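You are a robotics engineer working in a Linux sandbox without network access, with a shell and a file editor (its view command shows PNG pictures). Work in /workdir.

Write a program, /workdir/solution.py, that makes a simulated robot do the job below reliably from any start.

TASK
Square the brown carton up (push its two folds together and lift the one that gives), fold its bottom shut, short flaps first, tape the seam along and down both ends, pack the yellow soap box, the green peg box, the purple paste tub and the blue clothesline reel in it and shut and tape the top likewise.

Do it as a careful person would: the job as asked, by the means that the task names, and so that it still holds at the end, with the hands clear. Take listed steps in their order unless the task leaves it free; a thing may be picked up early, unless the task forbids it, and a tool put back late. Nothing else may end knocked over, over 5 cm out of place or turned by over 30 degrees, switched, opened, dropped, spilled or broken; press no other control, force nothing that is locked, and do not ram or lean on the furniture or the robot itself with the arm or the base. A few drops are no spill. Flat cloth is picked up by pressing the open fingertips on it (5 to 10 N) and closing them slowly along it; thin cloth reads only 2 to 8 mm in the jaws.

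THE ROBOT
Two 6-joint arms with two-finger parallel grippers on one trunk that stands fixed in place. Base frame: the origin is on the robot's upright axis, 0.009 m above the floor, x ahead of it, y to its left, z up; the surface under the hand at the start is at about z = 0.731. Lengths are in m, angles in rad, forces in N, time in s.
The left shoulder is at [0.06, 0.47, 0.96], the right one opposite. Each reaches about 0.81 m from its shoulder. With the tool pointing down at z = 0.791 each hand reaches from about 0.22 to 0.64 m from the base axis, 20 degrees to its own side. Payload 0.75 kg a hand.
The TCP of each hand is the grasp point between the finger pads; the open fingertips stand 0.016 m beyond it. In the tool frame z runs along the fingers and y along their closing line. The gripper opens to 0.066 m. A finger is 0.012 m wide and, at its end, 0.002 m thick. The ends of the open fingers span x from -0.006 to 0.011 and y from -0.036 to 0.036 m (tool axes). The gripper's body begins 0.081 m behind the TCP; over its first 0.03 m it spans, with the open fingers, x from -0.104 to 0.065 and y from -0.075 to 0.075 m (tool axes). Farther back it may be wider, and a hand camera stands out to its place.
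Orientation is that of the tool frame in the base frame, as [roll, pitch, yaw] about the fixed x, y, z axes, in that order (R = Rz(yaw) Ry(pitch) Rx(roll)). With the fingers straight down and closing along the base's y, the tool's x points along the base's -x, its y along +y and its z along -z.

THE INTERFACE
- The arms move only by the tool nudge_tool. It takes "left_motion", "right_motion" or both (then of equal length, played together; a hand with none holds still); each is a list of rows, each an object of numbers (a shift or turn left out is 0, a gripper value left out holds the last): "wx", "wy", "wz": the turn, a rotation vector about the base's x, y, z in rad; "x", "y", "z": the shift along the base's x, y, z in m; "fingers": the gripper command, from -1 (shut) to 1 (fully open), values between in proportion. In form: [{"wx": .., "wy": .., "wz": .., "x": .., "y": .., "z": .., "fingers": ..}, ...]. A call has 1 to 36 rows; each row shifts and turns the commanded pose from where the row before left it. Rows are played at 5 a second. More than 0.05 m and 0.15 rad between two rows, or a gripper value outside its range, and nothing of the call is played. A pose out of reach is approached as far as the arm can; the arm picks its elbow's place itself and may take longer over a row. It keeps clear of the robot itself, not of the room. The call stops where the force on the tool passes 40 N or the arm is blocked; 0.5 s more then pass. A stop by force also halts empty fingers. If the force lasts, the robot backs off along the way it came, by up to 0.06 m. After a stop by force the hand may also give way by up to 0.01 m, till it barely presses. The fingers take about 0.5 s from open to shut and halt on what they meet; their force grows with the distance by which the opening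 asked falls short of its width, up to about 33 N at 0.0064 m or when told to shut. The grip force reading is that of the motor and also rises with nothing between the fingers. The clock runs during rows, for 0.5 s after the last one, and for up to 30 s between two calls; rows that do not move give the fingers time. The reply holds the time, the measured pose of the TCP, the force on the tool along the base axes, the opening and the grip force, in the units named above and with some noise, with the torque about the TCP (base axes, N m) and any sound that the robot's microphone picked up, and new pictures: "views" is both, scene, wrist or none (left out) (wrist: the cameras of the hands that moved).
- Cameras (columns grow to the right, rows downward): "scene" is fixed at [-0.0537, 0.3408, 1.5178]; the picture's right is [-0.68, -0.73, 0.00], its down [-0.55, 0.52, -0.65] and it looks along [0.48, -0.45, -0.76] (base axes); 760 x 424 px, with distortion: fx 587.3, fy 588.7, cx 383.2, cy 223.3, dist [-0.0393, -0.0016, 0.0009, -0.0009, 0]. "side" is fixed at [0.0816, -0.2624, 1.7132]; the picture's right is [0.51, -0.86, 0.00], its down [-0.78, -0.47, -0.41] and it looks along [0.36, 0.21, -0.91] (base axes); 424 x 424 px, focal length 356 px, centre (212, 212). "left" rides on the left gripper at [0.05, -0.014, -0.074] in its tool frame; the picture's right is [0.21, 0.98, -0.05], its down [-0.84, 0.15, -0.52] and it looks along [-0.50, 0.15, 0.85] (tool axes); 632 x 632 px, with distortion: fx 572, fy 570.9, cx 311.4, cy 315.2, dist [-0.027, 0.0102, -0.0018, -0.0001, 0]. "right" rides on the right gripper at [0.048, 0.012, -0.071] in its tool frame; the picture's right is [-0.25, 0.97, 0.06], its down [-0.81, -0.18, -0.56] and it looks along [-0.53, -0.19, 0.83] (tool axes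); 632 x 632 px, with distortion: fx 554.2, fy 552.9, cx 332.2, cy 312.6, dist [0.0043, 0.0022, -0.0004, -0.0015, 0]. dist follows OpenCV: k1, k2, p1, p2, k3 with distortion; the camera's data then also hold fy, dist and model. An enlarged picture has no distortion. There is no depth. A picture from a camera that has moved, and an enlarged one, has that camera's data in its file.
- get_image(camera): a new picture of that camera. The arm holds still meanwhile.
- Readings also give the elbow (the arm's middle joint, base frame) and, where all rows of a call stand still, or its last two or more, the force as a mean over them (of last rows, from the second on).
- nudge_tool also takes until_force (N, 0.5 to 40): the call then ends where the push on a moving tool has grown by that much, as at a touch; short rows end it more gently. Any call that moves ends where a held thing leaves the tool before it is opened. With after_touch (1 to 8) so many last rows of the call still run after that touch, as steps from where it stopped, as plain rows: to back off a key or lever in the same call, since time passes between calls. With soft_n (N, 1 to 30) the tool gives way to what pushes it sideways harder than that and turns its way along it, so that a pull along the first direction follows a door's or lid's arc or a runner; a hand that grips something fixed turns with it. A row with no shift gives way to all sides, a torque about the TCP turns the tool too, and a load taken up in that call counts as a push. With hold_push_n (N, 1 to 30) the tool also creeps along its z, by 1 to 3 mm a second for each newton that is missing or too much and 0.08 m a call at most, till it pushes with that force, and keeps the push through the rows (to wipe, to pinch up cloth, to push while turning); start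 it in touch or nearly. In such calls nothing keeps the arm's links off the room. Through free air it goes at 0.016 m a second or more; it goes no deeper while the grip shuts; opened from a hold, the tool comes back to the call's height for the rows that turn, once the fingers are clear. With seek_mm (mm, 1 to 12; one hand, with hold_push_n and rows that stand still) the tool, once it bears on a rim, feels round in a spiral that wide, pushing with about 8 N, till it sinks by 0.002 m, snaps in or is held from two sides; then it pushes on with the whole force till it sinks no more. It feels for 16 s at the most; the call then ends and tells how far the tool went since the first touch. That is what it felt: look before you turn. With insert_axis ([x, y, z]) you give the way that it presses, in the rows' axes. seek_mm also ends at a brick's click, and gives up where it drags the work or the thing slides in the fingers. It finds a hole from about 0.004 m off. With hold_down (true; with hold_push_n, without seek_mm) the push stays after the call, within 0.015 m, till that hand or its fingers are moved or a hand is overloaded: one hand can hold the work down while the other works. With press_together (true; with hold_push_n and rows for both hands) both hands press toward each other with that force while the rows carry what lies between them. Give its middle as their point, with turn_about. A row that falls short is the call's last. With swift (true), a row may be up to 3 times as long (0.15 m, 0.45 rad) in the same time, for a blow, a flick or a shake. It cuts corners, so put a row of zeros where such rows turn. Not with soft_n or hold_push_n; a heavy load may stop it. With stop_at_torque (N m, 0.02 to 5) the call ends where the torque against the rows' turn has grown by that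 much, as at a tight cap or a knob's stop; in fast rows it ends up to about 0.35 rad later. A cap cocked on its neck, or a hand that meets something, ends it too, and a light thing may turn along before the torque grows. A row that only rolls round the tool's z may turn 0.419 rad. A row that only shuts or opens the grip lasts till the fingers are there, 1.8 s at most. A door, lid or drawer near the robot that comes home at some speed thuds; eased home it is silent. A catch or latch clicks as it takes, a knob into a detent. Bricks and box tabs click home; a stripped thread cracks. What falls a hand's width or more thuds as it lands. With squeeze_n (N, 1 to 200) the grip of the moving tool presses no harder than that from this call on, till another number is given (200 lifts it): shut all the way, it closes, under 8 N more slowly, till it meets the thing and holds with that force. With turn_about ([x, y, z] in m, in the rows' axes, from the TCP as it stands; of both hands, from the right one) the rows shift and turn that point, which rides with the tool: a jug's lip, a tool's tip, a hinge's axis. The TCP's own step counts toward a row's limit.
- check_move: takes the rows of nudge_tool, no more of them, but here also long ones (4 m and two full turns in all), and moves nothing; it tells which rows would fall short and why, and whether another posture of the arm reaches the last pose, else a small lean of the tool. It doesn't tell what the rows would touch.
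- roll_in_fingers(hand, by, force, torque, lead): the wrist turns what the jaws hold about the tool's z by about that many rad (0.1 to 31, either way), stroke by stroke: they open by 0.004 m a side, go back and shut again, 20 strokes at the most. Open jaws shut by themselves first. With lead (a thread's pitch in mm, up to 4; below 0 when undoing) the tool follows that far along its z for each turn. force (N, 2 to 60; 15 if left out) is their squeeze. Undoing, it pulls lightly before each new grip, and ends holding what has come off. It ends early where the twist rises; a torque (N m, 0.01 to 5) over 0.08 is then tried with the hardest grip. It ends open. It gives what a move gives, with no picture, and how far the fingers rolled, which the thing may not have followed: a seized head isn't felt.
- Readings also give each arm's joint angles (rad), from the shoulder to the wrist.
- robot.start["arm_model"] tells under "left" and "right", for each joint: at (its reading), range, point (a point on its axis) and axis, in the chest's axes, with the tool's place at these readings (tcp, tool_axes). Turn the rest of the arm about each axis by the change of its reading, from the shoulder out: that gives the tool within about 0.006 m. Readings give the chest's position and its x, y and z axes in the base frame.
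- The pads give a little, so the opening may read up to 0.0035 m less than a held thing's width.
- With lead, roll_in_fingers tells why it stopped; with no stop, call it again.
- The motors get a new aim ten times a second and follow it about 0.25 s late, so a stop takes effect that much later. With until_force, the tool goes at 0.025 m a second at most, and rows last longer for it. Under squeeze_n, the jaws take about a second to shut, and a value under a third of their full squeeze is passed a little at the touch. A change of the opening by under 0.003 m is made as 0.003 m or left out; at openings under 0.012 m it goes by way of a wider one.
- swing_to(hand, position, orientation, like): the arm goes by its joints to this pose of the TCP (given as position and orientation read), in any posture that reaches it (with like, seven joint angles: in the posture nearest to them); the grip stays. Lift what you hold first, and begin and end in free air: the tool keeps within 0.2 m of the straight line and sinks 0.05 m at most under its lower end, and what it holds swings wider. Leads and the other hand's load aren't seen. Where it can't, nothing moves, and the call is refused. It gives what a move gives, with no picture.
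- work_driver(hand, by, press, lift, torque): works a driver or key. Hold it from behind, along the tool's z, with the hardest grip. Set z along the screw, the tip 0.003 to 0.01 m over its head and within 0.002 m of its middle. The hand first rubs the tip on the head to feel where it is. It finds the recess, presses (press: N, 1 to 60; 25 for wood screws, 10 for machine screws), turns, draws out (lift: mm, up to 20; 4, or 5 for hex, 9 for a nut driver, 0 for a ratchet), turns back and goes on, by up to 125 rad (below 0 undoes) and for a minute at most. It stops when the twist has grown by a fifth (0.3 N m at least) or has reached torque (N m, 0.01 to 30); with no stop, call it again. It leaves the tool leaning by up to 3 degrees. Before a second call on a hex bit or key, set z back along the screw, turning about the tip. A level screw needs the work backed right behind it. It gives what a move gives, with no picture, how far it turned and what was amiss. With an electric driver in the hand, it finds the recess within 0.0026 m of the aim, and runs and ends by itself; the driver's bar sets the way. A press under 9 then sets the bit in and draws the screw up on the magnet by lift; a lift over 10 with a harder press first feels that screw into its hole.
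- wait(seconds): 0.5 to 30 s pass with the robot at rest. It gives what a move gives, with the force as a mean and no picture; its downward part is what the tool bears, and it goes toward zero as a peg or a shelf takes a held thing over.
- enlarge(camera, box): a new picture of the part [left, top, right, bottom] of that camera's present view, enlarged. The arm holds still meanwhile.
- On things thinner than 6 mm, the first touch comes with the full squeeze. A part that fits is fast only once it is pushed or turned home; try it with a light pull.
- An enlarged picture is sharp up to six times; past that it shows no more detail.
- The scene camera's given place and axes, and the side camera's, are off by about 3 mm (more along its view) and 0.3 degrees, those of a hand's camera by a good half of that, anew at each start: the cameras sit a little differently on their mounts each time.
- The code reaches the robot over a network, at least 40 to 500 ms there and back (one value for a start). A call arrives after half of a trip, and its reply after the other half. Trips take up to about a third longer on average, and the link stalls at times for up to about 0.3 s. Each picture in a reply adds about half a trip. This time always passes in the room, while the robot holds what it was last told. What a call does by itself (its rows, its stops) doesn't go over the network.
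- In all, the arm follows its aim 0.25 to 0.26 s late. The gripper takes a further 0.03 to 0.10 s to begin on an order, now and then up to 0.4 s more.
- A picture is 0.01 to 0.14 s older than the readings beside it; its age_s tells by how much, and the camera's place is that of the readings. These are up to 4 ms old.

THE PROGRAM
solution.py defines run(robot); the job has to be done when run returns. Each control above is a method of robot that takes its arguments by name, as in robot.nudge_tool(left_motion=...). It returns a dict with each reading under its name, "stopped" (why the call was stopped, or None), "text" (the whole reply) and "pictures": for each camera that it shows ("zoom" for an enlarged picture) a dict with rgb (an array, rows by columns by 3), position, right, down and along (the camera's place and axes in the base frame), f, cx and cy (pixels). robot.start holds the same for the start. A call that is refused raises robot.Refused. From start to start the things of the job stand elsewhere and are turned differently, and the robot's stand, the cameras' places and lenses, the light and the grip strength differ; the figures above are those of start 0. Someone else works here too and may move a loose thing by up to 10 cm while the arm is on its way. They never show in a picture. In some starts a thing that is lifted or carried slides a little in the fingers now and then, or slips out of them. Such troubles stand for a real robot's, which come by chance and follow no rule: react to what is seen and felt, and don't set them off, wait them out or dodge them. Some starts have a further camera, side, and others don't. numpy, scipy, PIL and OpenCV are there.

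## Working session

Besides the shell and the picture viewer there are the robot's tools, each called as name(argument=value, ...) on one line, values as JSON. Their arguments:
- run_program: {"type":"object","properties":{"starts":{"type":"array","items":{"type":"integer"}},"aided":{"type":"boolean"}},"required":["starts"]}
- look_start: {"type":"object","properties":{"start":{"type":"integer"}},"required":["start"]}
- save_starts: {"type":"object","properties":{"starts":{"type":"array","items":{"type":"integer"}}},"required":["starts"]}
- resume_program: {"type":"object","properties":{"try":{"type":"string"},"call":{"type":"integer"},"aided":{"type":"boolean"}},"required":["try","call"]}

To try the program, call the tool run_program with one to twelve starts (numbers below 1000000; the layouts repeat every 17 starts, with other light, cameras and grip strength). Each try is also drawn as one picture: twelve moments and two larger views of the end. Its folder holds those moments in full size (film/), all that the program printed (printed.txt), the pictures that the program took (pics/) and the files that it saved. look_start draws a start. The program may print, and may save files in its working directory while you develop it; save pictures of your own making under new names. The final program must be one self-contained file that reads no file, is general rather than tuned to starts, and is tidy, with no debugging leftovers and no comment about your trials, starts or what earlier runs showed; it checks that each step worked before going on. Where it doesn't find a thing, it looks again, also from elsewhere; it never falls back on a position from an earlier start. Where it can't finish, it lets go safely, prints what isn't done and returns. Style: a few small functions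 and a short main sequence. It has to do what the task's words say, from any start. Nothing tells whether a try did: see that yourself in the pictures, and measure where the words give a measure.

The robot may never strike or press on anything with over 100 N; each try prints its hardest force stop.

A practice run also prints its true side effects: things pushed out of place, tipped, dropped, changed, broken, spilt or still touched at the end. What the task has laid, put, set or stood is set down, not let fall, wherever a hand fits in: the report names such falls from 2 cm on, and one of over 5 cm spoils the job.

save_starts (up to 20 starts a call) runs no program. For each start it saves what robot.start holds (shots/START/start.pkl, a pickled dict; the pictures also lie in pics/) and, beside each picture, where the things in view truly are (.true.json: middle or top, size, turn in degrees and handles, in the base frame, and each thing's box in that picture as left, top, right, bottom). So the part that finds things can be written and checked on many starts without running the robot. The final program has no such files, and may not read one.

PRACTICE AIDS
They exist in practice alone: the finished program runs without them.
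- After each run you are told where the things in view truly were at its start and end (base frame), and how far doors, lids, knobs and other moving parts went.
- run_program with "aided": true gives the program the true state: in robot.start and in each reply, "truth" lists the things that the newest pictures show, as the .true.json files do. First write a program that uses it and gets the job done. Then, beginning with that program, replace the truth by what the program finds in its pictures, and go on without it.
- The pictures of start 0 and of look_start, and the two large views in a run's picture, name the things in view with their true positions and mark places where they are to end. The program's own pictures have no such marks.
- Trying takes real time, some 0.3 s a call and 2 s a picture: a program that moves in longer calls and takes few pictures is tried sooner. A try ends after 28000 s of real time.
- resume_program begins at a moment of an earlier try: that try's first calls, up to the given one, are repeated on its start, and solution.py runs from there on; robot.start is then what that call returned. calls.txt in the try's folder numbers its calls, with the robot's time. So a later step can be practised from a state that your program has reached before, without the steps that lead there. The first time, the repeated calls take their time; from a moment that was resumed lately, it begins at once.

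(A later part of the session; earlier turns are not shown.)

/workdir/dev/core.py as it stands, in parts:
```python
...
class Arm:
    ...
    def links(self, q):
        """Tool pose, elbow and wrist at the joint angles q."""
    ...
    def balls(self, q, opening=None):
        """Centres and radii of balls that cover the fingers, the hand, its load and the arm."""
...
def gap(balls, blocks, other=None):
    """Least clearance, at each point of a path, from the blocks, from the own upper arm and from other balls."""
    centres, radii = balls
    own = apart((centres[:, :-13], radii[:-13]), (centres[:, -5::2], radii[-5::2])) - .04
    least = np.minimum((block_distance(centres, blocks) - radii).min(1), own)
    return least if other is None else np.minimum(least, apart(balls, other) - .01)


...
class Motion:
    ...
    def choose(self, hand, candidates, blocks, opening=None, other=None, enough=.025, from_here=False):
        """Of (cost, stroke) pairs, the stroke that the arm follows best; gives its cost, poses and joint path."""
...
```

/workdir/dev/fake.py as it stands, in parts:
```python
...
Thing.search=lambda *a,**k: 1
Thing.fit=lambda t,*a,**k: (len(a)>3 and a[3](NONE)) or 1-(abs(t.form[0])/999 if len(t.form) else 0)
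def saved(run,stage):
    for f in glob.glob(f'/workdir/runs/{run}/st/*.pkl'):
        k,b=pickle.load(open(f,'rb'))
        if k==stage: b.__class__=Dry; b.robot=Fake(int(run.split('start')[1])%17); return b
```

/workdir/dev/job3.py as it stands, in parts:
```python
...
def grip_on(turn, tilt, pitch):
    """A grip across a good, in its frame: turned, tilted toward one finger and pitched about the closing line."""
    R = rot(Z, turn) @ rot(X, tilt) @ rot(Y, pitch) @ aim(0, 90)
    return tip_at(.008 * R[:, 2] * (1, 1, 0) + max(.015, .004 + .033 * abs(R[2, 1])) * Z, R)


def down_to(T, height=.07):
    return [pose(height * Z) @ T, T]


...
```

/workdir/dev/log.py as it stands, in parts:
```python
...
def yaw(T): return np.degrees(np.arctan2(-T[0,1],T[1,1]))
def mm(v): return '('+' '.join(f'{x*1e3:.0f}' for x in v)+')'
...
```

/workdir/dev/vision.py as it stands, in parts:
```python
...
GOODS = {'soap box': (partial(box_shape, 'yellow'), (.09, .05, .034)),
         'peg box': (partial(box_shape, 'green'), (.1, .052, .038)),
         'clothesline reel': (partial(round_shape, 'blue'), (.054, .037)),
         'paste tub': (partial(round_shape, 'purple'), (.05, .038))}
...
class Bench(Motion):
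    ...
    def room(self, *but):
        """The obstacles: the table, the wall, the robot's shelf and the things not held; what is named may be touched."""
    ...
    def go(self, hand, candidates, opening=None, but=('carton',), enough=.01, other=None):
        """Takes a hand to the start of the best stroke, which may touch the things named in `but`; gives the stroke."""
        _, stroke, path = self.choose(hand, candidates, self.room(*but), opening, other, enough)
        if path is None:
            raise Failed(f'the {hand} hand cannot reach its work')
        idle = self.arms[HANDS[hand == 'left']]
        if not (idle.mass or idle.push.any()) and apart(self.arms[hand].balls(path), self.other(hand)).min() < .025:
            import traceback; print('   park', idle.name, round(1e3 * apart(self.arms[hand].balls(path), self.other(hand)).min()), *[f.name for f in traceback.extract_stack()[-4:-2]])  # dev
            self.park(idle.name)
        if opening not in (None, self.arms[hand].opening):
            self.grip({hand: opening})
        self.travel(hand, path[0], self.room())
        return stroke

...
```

```bash
cd /workdir/dev && sed -i 's/a\[3\](NONE)/a[3](np.zeros(6))/' fake.py && sed -i 's/^cat \/tmp\/a.txt \/tmp\/b.txt |/cat \/tmp\/a.txt \/tmp\/b.txt | grep -v -E "~~|\\^\\^|^  File|^    [a-z_].*[(=]" |/' d && sed -i 's/self.other(hand)).min() < .025:/self.other(hand)).min() < .015:/' vision.py && cat > t24.py <<'E'
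from fake import *
from job3 import *
b=saved('088_start23',6); a=b.arms['left']
for k in (*GOODS,'board','carton'): t=b.things[k]; print(k,mm(t.T[:3,3]),round(yaw(t.T)),mm(t.form[:3]))
g=b.things['soap box']; R=[]
for turn,dy,tilt,pitch in product((0,180),(0,-10,10,-20,20,-30,30),(0,12,-12,22,-22),range(-60,61,15)):
    T=g.T@grip_on(turn+dy,tilt,pitch); k,s,p=b.choose('left',[(0,down_to(T))],b.room(*GOODS),.066,None,.003)
    if s: R.append((round(k+abs(tilt)/6+abs(pitch)/30+abs(dy)/10,1),round(k,1),turn,dy,tilt,pitch,round(norm(a.links(p)[2]-a.shoulder,axis=1).max(),3),round(1e3*gap(a.balls(p,.066),b.room('soap box')).min())))
for r in sorted(R)[:14]: print(*r)
E
python3 t24.py
```

```text
soap box (682 194 750) 86 (90 50 34)
peg box (607 240 750) 71 (98 52 38)
clothesline reel (520 287 750) 132 (55 37)
paste tub (512 184 750) 147 (50 38)
board (607 223 738) -18 (272 177)
carton (397 -209 843) 17 (2673 2558 3581)
6.7 0.2 0 30 -12 45 0.555 -17
6.7 2.2 0 30 0 45 0.578 -8
6.7 2.2 180 30 0 -45 0.578 -9
6.8 0.3 180 30 12 -45 0.555 -17
6.8 1.1 0 10 -22 30 0.575 -13
6.8 1.1 180 10 22 -30 0.575 -13
6.9 0.2 0 20 -22 30 0.565 -13
6.9 0.2 180 20 22 -30 0.565 -13
7.3 1.3 0 30 -12 30 0.581 -5
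7.3 1.3 180 30 12 -30 0.581 -5
7.3 1.8 0 20 -12 45 0.572 -17
7.3 1.8 180 20 12 -45 0.572 -17
7.7 0.5 0 20 -22 45 0.552 -23
7.7 0.6 180 20 22 -45 0.552 -23
```

```bash
cd /workdir; ls; ls dev; wc dev/core.py dev/vision.py dev/job1.py dev/job2.py dev/job3.py; df -h /tmp /workdir | cat; du -sh /tmp/dump runs
```

```text
dev
pics
runs
shots
solution.py
start0
__pycache__
build.py
calan.py
calfit.py
col.py
core.py
d
dbg.py
dq.py
dry.py
e1.py
fake.py
grid.py
job1.py
job2.py
job3.py
l
lay.py
layouts.pkl
lib.py
log.py
m
mont.py
p.py
patch.py
pic.py
sagfit.py
seg.py
steps.py
steps_old.py
stub
t.py
t1.py
t10.py
t11.py
t2.py
t20.py
t21.py
t22.py
t23.py
t24.py
t3.py
t4.py
t5.py
t6.py
t7.py
t8.py
t9.py
vis.py
vision.py
  458  2768 21776 dev/core.py
  534  3597 30127 dev/vision.py
  174  1206  9361 dev/job1.py
  436  2749 21185 dev/job2.py
  180   992  8268 dev/job3.py
 1782 11312 90717 total
Filesystem      Size  Used Avail Use% Mounted on
/dev/vda        252G   16G   66G  20% /
/dev/vda        252G   16G   66G  20% /
8.1G	/tmp/dump
5.8G	runs
```

```bash
cd /workdir; cat dev/core.py; cat solution.py; cat dev/stub; cat dev/d; cat dev/l
```

```text
from contextlib import suppress
from functools import partial
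from itertools import product

import cv2
import numpy as np
from numpy.linalg import inv, norm
from scipy import ndimage
from scipy.spatial.transform import Rotation

# ---------------------------------------------------------------- geometry

X, Y, Z = np.eye(3)
NONE = np.zeros(3)
HANDS = ('left', 'right')


class Failed(Exception):
    """A step could not be done or did not work."""


def vec(*values):
    return np.array(values, float)


def unit(v):
    return np.asarray(v, float) / norm(v, axis=-1, keepdims=True)


def shorten(v, length):
    return v * length / max(length, norm(v))


def rot(axis, degrees):
    return Rotation.from_rotvec(unit(axis) * np.radians(degrees)).as_matrix()


def rotvec(R):
    return Rotation.from_matrix(R).as_rotvec()


def pose(p=(0, 0, 0), R=np.eye(3)):
    """4 x 4 transforms from positions and rotations."""
    T = np.zeros(np.broadcast_shapes(np.shape(p)[:-1], np.shape(R)[:-2]) + (4, 4))
    T[..., :3, :3], T[..., :3, 3], T[..., 3, 3] = R, p, 1
    return T


def place(T, points):
    return np.asarray(points, float) @ T[:3, :3].T + T[:3, 3]


def aim(azimuth, down, roll=0):
    """Tool axes with the fingers toward `azimuth` and `down` degrees below level; at roll 0 its x is underneath."""
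    return rot(Z, azimuth) @ rot(Y, 90 + down) @ rot(Z, roll)


def tip_at(p, R):
    """The tool pose that has the fingertips at p."""
    return pose(np.asarray(p, float) - .016 * R[:, 2], R)


def heading(T):
    return np.degrees(np.arctan2(-T[0, 1], T[1, 1]))


def level(T, height):
    """The upright pose over or under T at the given height."""
    return pose((*T[:2, 3], height), rot(Z, heading(T)))


def blend(A, B, s):
    """Poses at the fractions s of the straight way from A to B."""
    s = np.asarray(s, float)[:, None]
    turn = Rotation.from_rotvec(s * rotvec(B[:3, :3] @ A[:3, :3].T)).as_matrix()
    return pose(A[:3, 3] + s * (B[:3, 3] - A[:3, 3]), turn @ A[:3, :3])


def block(T, low, high):
    """An obstacle: the box between two corners, given in the frame T."""
    return T @ pose((vec(*low) + high) / 2), (vec(*high) - low) / 2


def block_distance(points, blocks):
    """Signed distance from each point to the nearest block; one with only a radius and a half height is a cylinder."""
    best = np.full(points.shape[:-1], 1.)
    for T, half in blocks:
        d = np.abs((points - T[:3, 3]) @ T[:3, :3])
        d = (d if len(half) == 3 else np.stack([norm(d[..., :2], axis=-1), d[..., 2]], -1)) - half
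        best = np.minimum(best, norm(np.maximum(d, 0), axis=-1) + np.minimum(d.max(-1), 0))
    return best


# ---------------------------------------------------------------- arms

UPPER, FORE, HAND, CRANK = .3058, .3, .1998, .1966
LIMITS = np.array([[-3., -1.78, .12, -3., -1.79, -3.], [3., 1.19, 3.05, 3., 2.15, 3.]])
FRICTION = vec(.005, .0085, .0085, .0016, .0025, .004)
SOFTNESS = vec(.0125, .006, .006, .0125, .0125, .035)
PALM = np.array([[x, y, -.098, .021] for x in (-.012, .012) for y in (-.056, -.02, .02, .056)]
                + [[x, y, -.09, .012] for x in (-.018, .018) for y in (-.068, .068)]
                + [[-.092, 0, -.112, .033], [-.05, 0, -.125, .025], [0, 0, -.135, .038], [0, 0, -.17, .036]])
FINGER = np.array([[0, .002, .011, .005], [0, .005, -.002, .009], [0, .007, -.02, .014],
                   [-.015, .009, -.043, .016], [.015, .009, -.043, .016], [0, .008, -.068, .02]])


def turn_about(axis, angles):
    return Rotation.from_rotvec(np.reshape(angles, (-1, 1)) * axis).as_matrix().reshape(np.shape(angles) + (3, 3))


class Arm:
    """Kinematics, droop and outline of one arm, and where it was last sent."""

    def __init__(self, name):
        self.name = name
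        self.side = 1 if name == 'left' else -1
        self.shoulder = vec(.06, .47 * self.side, .96)
        self.signs = vec(-self.side, 1, 1, -self.side, 1, -self.side)
        self.q = self.sent = self.sure = None
        self.offset, self.lead = np.zeros(6), np.zeros(6)
        self.opening, self.push, self.push_at = .066, NONE, .016 * Z
        self.load, self.mass, self.mass_at = np.zeros((0, 4)), 0., NONE

    def links(self, q):
        """Tool pose, elbow and wrist at the joint angles q."""
        base = turn_about(Z, q[..., 0])
        elbow = self.shoulder + UPPER * (base @ turn_about(Y, q[..., 1] + CRANK))[..., 2]
        fore = base @ turn_about(Y, q[..., 1] + q[..., 2])
        wrist = elbow + FORE * fore[..., 2]
        R = fore @ turn_about(Z, q[..., 3]) @ turn_about(Y, q[..., 4]) @ turn_about(Z, q[..., 5])
        return pose(wrist + HAND * R[..., 2], R), elbow, wrist

    def tool(self, q=None):
        return self.links(self.q if q is None else q)[0]

    def postures(self, T):
        """Both wrist postures for each tool pose; NaN where it is out of reach."""
        d = T[..., :3, 3] - HAND * T[..., :3, 2] - self.shoulder
        r = norm(d, axis=-1)
        near = np.clip(r, .1, UPPER + FORE - .004)
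        waist, slope = np.arctan2(d[..., 1], d[..., 0]), np.arccos(d[..., 2] / r)
        upper = slope - np.arccos((UPPER ** 2 + near ** 2 - FORE ** 2) / (2 * UPPER * near)) - CRANK
        fore = slope + np.arccos((FORE ** 2 + near ** 2 - UPPER ** 2) / (2 * FORE * near))
        M = np.swapaxes(turn_about(Z, waist) @ turn_about(Y, fore), -1, -2) @ T[..., :3, :3]
        bend = np.where(r == near, np.arccos(np.clip(M[..., 2, 2], -1, 1)), np.nan)
        return np.stack([np.stack([waist, upper, fore - upper, np.arctan2(s * M[..., 1, 2], s * M[..., 0, 2]), s * bend,
                                   np.arctan2(s * M[..., 2, 1], -s * M[..., 2, 0])], -1) for s in (1, -1)], -2)

    def trace(self, poses, q):
        """The joint path that follows the poses without a jump from q on, or None."""
        options = self.postures(poses)
        if np.isnan(options).any():
            return None
        path = []
        for pair in options:
            steps = (pair - q + np.pi) % (2 * np.pi) - np.pi
            q = q + steps[np.argmin(np.abs(steps).sum(1))]
            path.append(q)
        path = np.array(path)
        return path if (path > LIMITS[0]).all() and (path < LIMITS[1]).all() else None

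    def droop(self, q):
        """How far the soft joints yield to the weight of the arm and its load, and to its push."""
        T, elbow, wrist = self.links(q + 1e-5 * np.eye(7, 6))
        own = .027 * elbow[:, 2] + .033 * wrist[:, 2] + .007 * T[:, 2, 2]
        work = 9.81 * self.mass * T[:, 2] @ np.r_[self.mass_at, 1] + T[:, :3] @ np.r_[self.push_at, 1] @ self.push
        return ((own[6] - own[:6]) + SOFTNESS * (work[6] - work[:6])) / 1e-5

    def give(self):
        """The matrix of how far the point of push yields to a newton."""
        points = self.tool(self.q + 1e-5 * np.eye(7, 6))[:, :3] @ np.r_[self.push_at, 1]
        J = (points[:6] - points[6]).T / 1e-5
        return J * SOFTNESS @ J.T

    def strain(self, q):
        """The torque with which the load's weight would swivel it between the pads."""
        R = self.tool(q)[..., :3, :3]
        return 9.81 * self.mass * R[..., 2, :] @ np.cross(Y, self.mass_at - .01 * Z)

    def balls(self, q, opening=None):
        """Centres and radii of balls that cover the fingers, the hand, its load and the arm."""
        half = (self.opening if opening is None else opening) / 2
        fingers = [(FINGER + [0, half, 0, 0]) * [1, s, 1, 1] for s in (1, -1)]
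        local = np.vstack(fingers + [PALM, [[.052, -.013 * self.side, -.078, .016]], self.load])
        T, elbow, wrist = self.links(np.atleast_2d(q))
        centres = np.einsum('nij,kj->nki', T[:, :3, :3], local[:, :3]) + T[:, None, :3, 3]
        s = np.linspace(0, 1, 7)[:, None]
        limbs = [wrist[:, None] * (1 - s) + elbow[:, None] * s, elbow[:, None] * (1 - s[1:]) + self.shoulder * s[1:]]
        return np.concatenate([centres] + limbs, 1), np.r_[local[:, 3], np.full(11, .04), .06, .08]


def apart(a, b):
    """Least distance between two sets of balls at each point of a path."""
    return (norm(a[0][:, :, None] - b[0][:, None], axis=-1) - a[1][:, None] - b[1]).min((1, 2))


def gap(balls, blocks, other=None):
    """Least clearance, at each point of a path, from the blocks, from the own upper arm and from other balls."""
    centres, radii = balls
    own = apart((centres[:, :-13], radii[:-13]), (centres[:, -5::2], radii[-5::2])) - .04
    least = np.minimum((block_distance(centres, blocks) - radii).min(1), own)
    return least if other is None else np.minimum(least, apart(balls, other) - .01)


def fine(strokes):
    """Cuts the hands' equally long lists of poses into short steps; also gives the indices of the corners."""
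    out = {hand: [poses[0][None]] for hand, poses in strokes.items()}
    corners = [0]
    for i in range(1, len(next(iter(strokes.values())))):
        size = max(max(norm(s[i][:3, 3] - s[i - 1][:3, 3]) / .012,
                       norm(rotvec(s[i][:3, :3] @ s[i - 1][:3, :3].T)) / .06) for s in strokes.values())
        n = int(size) + 1
        for hand, s in strokes.items():
            out[hand].append(blend(s[i - 1], s[i], np.arange(1, n + 1) / n))
        corners.append(corners[-1] + n)
    return {hand: np.concatenate(parts) for hand, parts in out.items()}, corners


class Motion:
    """Plans and plays the motions of both arms."""

    def __init__(self, robot):
        self.robot = robot
        self.reply, self.heard = robot.start, ''
        self.arms = {hand: Arm(hand) for hand in HANDS}
        self.random = np.random.default_rng(0)
        for hand in HANDS:
            self.resync(hand)

    def call(self, name, **arguments):
        reply = getattr(self.robot, name)(**arguments)
        if 'left_position' in reply:
            self.reply = reply
        self.heard += str(reply.get('heard', ''))
        return reply

    def rest(self, seconds):
        for _ in range(seconds // 20):
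            self.call('wait', seconds=20)

    def reading(self, hand):
        return pose(self.reply[hand + '_position'], Rotation.from_euler('xyz', self.reply[hand + '_orientation']).as_matrix())

    def joints(self, hand):
        """The true joint angles: the readings corrected by the motors' offsets."""
        arm = self.arms[hand]
        return np.delete(self.reply[hand + '_joint angles'], 2) * arm.signs + arm.offset

    def measured(self, hand):
        return self.arms[hand].tool(self.joints(hand))

    def force(self, hand):
        return vec(*self.reply[hand + '_ft_force'])

    def width(self, hand):
        return self.reply[hand + '_grip_width']

    def tool(self, hand):
        return self.arms[hand].tool()

    def other(self, hand):
        arm = self.arms[HANDS[hand == 'left']]
        return arm.balls(arm.q)

    def resync(self, hand):
        """After a stop the arm's command is what holds it where it was measured."""
        arm = self.arms[hand]
        arm.q, arm.lead, arm.push = self.joints(hand), np.zeros(6), NONE
        arm.sent, arm.sure = arm.tool(arm.q - arm.offset - arm.droop(arm.q)), False

    def swing(self, hand, q):
        """Sends an arm in free air outright to a nearby posture. False if that was refused or stopped."""
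        arm = self.arms[hand]
        motors = q - arm.offset - arm.droop(q)
        T = arm.tool(motors)
        try:
            reply = self.call('swing_to', hand=hand, position=T[:3, 3].tolist(),
                              orientation=Rotation.from_matrix(T[:3, :3]).as_euler('xyz').tolist(),
                              like=np.insert(motors * arm.signs, 2, 0).tolist())
        except self.robot.Refused:
            return False
        arm.q, arm.sent, arm.lead, arm.sure = q, T, np.zeros(6), True
        if reply['stopped']:
            self.resync(hand)
        return arm.sure

    def play(self, paths, corners=None, speed=.2, grip=None, push=None, **options):
        """Plays equally long joint paths, leading them by the joints' droop and friction. False if it was stopped."""
        cost = 1e-6
        for hand, path in paths.items():
            T = self.arms[hand].tool(path)
            turn = norm(rotvec(T[1:, :3, :3] @ np.swapaxes(T[:-1, :3, :3], 1, 2)), axis=1)
            shift = norm(np.diff(T[:, :3, 3], axis=0), axis=1)
            cost = np.maximum(cost, np.max([shift / min(speed / 5, .034), turn / min(speed * 1.2, .1),
                                            np.abs(np.diff(path, axis=0)).max(1) / .12], 0))
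        pushes = {hand: (self.arms[hand].push, (push or {}).get(hand, self.arms[hand].push)) for hand in paths}
        cost = np.maximum(cost, max(norm(b - a) for a, b in pushes.values()) / 2.5 / len(cost))
        clock = np.r_[0, np.cumsum(cost)]
        marks = clock[[0, -1] if corners is None else corners]
        ticks = np.concatenate([np.linspace(a, b, int(b - a) + 2)[1:] for a, b in zip(marks, marks[1:])])
        for part in np.array_split(ticks, (len(ticks) + 35) // 36):
            rows = {hand + '_motion': [] for hand in paths}
            for (hand, path), tick in product(paths.items(), part):
                self.arms[hand].push = np.average(pushes[hand], 0, (clock[-1] - tick, tick))
                q = np.array([np.interp(tick, clock, joint) for joint in path.T])
                rows[hand + '_motion'].append(self.row(hand, q, (grip or {}).get(hand)))
            reply = self.call('nudge_tool', **rows, **options)
            if reply['stopped'] or 'out of reach' in reply['text']:
                for hand in paths:
                    self.resync(hand)
                return False
        return True

    def row(self, hand, q, opening):
        """The row of nudge_tool that takes the arm on to q."""
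        arm = self.arms[hand]
        arm.lead = np.clip(arm.lead + .7 * (q - arm.q), -FRICTION, FRICTION)
        T = arm.tool(q - arm.offset - arm.droop(q) + arm.lead)
        shift, turn = shorten(T[:3, 3] - arm.sent[:3, 3], .049), shorten(rotvec(T[:3, :3] @ arm.sent[:3, :3].T), .149)
        row = dict(zip(('x', 'y', 'z', 'wx', 'wy', 'wz'), map(float, np.r_[shift, turn])))
        arm.q, arm.sent = q, pose(arm.sent[:3, 3] + shift, Rotation.from_rotvec(turn).as_matrix() @ arm.sent[:3, :3])
        if opening is not None:
            arm.opening, row['fingers'] = opening, float(np.clip(opening / .033 - 1, -1, 1))
        return row

    def move(self, strokes, speed=.12, **options):
        """Straight moves through the given poses, both hands in step. False if it was stopped."""
        count = max(map(len, strokes.values()))
        poses, corners = fine({hand: [self.tool(hand), *s] + [s[-1]] * (count - len(s)) for hand, s in strokes.items()})
        paths = {hand: self.arms[hand].trace(poses[hand], self.arms[hand].q) for hand in poses}
        if any(path is None for path in paths.values()):
            raise Failed('a pose is out of reach')
        return self.play(paths, corners, speed, **options)

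    def press(self, push, **options):
        """Changes the forces with which the hands push where they stand."""
        return self.move({hand: [self.tool(hand)] for hand in push}, push=push, **options)

    def leave(self, hand, T, *shifts):
        """Ends a hand's push and moves it away by the shifts, which are given in the axes of T."""
        if self.arms[hand].push.any():
            self.press({hand: NONE})
        self.move({hand: [pose(T[:3, :3] @ shift) @ self.tool(hand) for shift in shifts]})

    def lag(self, hand):
        """From where the point of push is to where it should be."""
        at = self.arms[hand].push_at
        return place(self.tool(hand), at) - place(self.measured(hand), at)

    def follow(self, strokes, limit=8., speed=.06, bear=NONE, **options):
        """Moves pose by pose with the force `bear`, and across it with a limited push that makes up for the lag."""
        across = np.eye(3) - np.outer(bear, bear) / max(bear @ bear, 1e-9)
        for i in range(max(map(len, strokes.values()))):
            push = {}
            for hand in strokes:
                arm = self.arms[hand]
                more = np.linalg.solve(arm.give() + .0012 * np.eye(3), across @ self.lag(hand))
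                push[hand] = bear + shorten(across @ (arm.push + more), limit)
            if not self.move({hand: [s[min(i, len(s) - 1)]] for hand, s in strokes.items()}, speed, push=push, **options):
                return False
        return True

    def settle(self, hand):
        """Creeps against the joints' friction till the fingertips truly are as high as they should be."""
        height = place(self.tool(hand), .016 * Z)[2]
        for _ in range(16):
            error = height - place(self.measured(hand), .016 * Z)[2]
            print(f'{error * 1e3:.1f}', end=' ')  # dev
            if abs(error) < .0005:
                return
            self.move({hand: [pose(np.copysign(max(.6 * abs(error), .0008), error) * Z) @ self.tool(hand)]})

    def grip(self, openings, **options):
        rows = {hand + '_motion': [self.row(hand, self.arms[hand].q, w) for _ in range(3)] for hand, w in openings.items()}
        if self.call('nudge_tool', **rows, **options)['stopped']:
            for hand in openings:
                self.arms[hand].sure = False

    def choose(self, hand, candidates, blocks, opening=None, other=None, enough=.025, from_here=False):
        """Of (cost, stroke) pairs, the stroke that the arm follows best; gives its cost, poses and joint path."""
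        arm, best = self.arms[hand], (np.inf, None, None)
        for cost, stroke in sorted(candidates, key=lambda c: c[0]):
            if cost >= best[0]:
                break
            poses = fine({hand: [arm.tool()] * from_here + stroke})[0][hand]
            for q in [arm.q] if from_here else arm.postures(poses[0]):
                path = arm.trace(poses, q)
                if path is None:
                    continue
                total = (cost + 20 * max(0, .15 - np.min([path - LIMITS[0], LIMITS[1] - path]))
                         + 4 * max(0, np.abs(np.diff(path, axis=0)).max(initial=0) - .2) + .05 * np.abs(q - arm.q).max()
                         + 20 * max(0, .3 - np.abs(path[:, 4]).min())
                         + np.interp(norm(arm.links(path)[2] - arm.shoulder, axis=1).max(), (.58, .592, .602), (0, 1.2, 5)))
                if total < best[0]:
                    total += 200 * max(0, enough - gap(arm.balls(path, opening), blocks, other).min())
                if total < best[0]:
                    best = total, stroke, path
        return best

    def swept(self, hand, poses):
        """The balls that an arm fills on its way through the poses."""
        arm = self.arms[hand]
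        path = arm.trace(fine({hand: [arm.tool()] + poses})[0][hand], arm.q)
        centres, radii = arm.balls(arm.q if path is None else path[::3])
        return centres.reshape(1, -1, 3), np.tile(radii, len(centres)) - .01

    def route(self, hand, goal, blocks):
        """A joint path to the posture `goal` that keeps clear of the blocks and the other arm and spares the grip."""
        arm, other = self.arms[hand], self.other(hand)
        ends = np.array([arm.q, goal])
        spare, strains = gap(arm.balls(ends), blocks, other), np.r_[-.13, .13, arm.strain(ends)]

        def line(a, b):
            return np.linspace(a, b, int(np.max(np.abs(b - a) / vec(.03, .03, .04, .08, .08, .1))) + 2)

        def free(a, b):
            path = line(a, b)
            if np.ptp(np.r_[strains, arm.strain(path)]) > np.ptp(strains) + .01:
                return False
            away = np.abs((path[:, None] - ends) * vec(1, 1, 1, .4, .4, .4)).max(2)
            needed = np.minimum(.03, (spare - .003 + .06 * away).min(1))
            return all((gap(arm.balls(path[k::4]), blocks, other) > needed[k::4]).all() for k in (0, 2, 1, 3) if k < len(path))

        trees = [[(arm.q,)], [(goal,)]]
        chain = (arm.q, goal) if free(arm.q, goal) else None
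        for attempt in range(1500):
            if chain:
                return np.concatenate([line(a, b) for a, b in zip(chain, chain[1:])])
            grown, far = trees[attempt % 2], trees[1 - attempt % 2]
            q = ends[0] + np.repeat(self.random.random(2), 3) * (ends[1] - ends[0]) - vec(0, .3, .1, 0, 0, 0)
            q = np.clip(q + self.random.normal(size=6) * vec(.2, .2, .2, .3, .4, .3) * min(2.5, .5 + attempt / 80), *LIMITS)
            branch = min(grown, key=lambda b: norm(b[-1] - q) + .3 * len(b))
            q = next((p for p in (q, (q + 2 * branch[-1]) / 3) if free(branch[-1], p)), None)
            if q is not None:
                grown.append(branch + (q,))
                twig = min(far, key=lambda b: norm(b[-1] - q))
                if free(q, twig[-1]):
                    chain = (grown[-1] + twig[::-1])[::-1 if attempt % 2 else 1]
        raise Failed(f'the {hand} arm finds no free way')

    def travel(self, hand, goal, blocks, speed=.2):
        """Takes the arm through free air to the posture `goal`; it swings by its joints where the wrist is straight."""
        arm = self.arms[hand]

        def cover(part):
            if abs(part[0, 4]) < .15 and all(self.swing(hand, q) for q in part[::-8][::-1]):
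                return True
            return self.play({hand: np.vstack([arm.q, part[np.abs(part - arm.q).sum(1).argmin():]])}, speed=speed)

        for _ in range(3):
            path = self.route(hand, goal, blocks)
            parts = np.split(path, np.flatnonzero(np.diff(np.abs(path[:, 4]) < .15)) + 1)
            if all(map(cover, parts)) and np.abs(self.joints(hand) - goal).max() < .8:
                if not arm.sure:
                    self.swing(hand, goal)
                return
            self.resync(hand)
        raise Failed(f'the {hand} arm does not get to its place')
import sys; sys.path.insert(0,'/workdir/dev')
from log import main
import job3
def run(robot): main(robot,job3.STEPS,5,1,1)
#!/bin/bash
# stub LAST TRIES : dev solution.py
cat > /workdir/solution.py <<F
import sys; sys.path.insert(0,'/workdir/dev')
from log import main
import job3
def run(robot): main(robot,job3.STEPS,${1:-None},${2:-3},${3:-0})
F
#!/bin/bash
# d N.. : dry runs in two processes, compact
cd /workdir/dev; a=(); b=(); i=0; for n in "$@"; do if ((i++%2)); then b+=($n); else a+=($n); fi; done
python3 t6.py ${a[@]} > /tmp/a.txt 2>&1 & python3 t6.py ${b[@]} > /tmp/b.txt 2>&1; wait
cat /tmp/a.txt /tmp/b.txt | grep -v -E "~~|\^\^|^  File|^    [a-z_].*[(=]" | sed -E 's/[0-9]+N-?[0-9]+ //g; s/felt[^a-zA-Z]*//; s/([0-9])\.([] ])/\1\2/g; s/ 0\./ ./g; s/  +/ /g; s/place //; s/\[ /[/g; s/ \]/]/g' | cut -c1-150
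#!/bin/bash
# l RUNGLOB [from] [to] : compact log
cat /workdir/runs/$1*/log.txt | sed 's/\[[0-9]*\] rip/r/g; s/^ *//; s/ look / /; s/-0\b/0/g; s/+0.0/./g' | awk -v a=${2:-0} -v b=${3:-9999} '{if($1~/^[0-9]+$/)n=$1+0; if(n>=a&&n<=b)print}' | cut -c1-170
```

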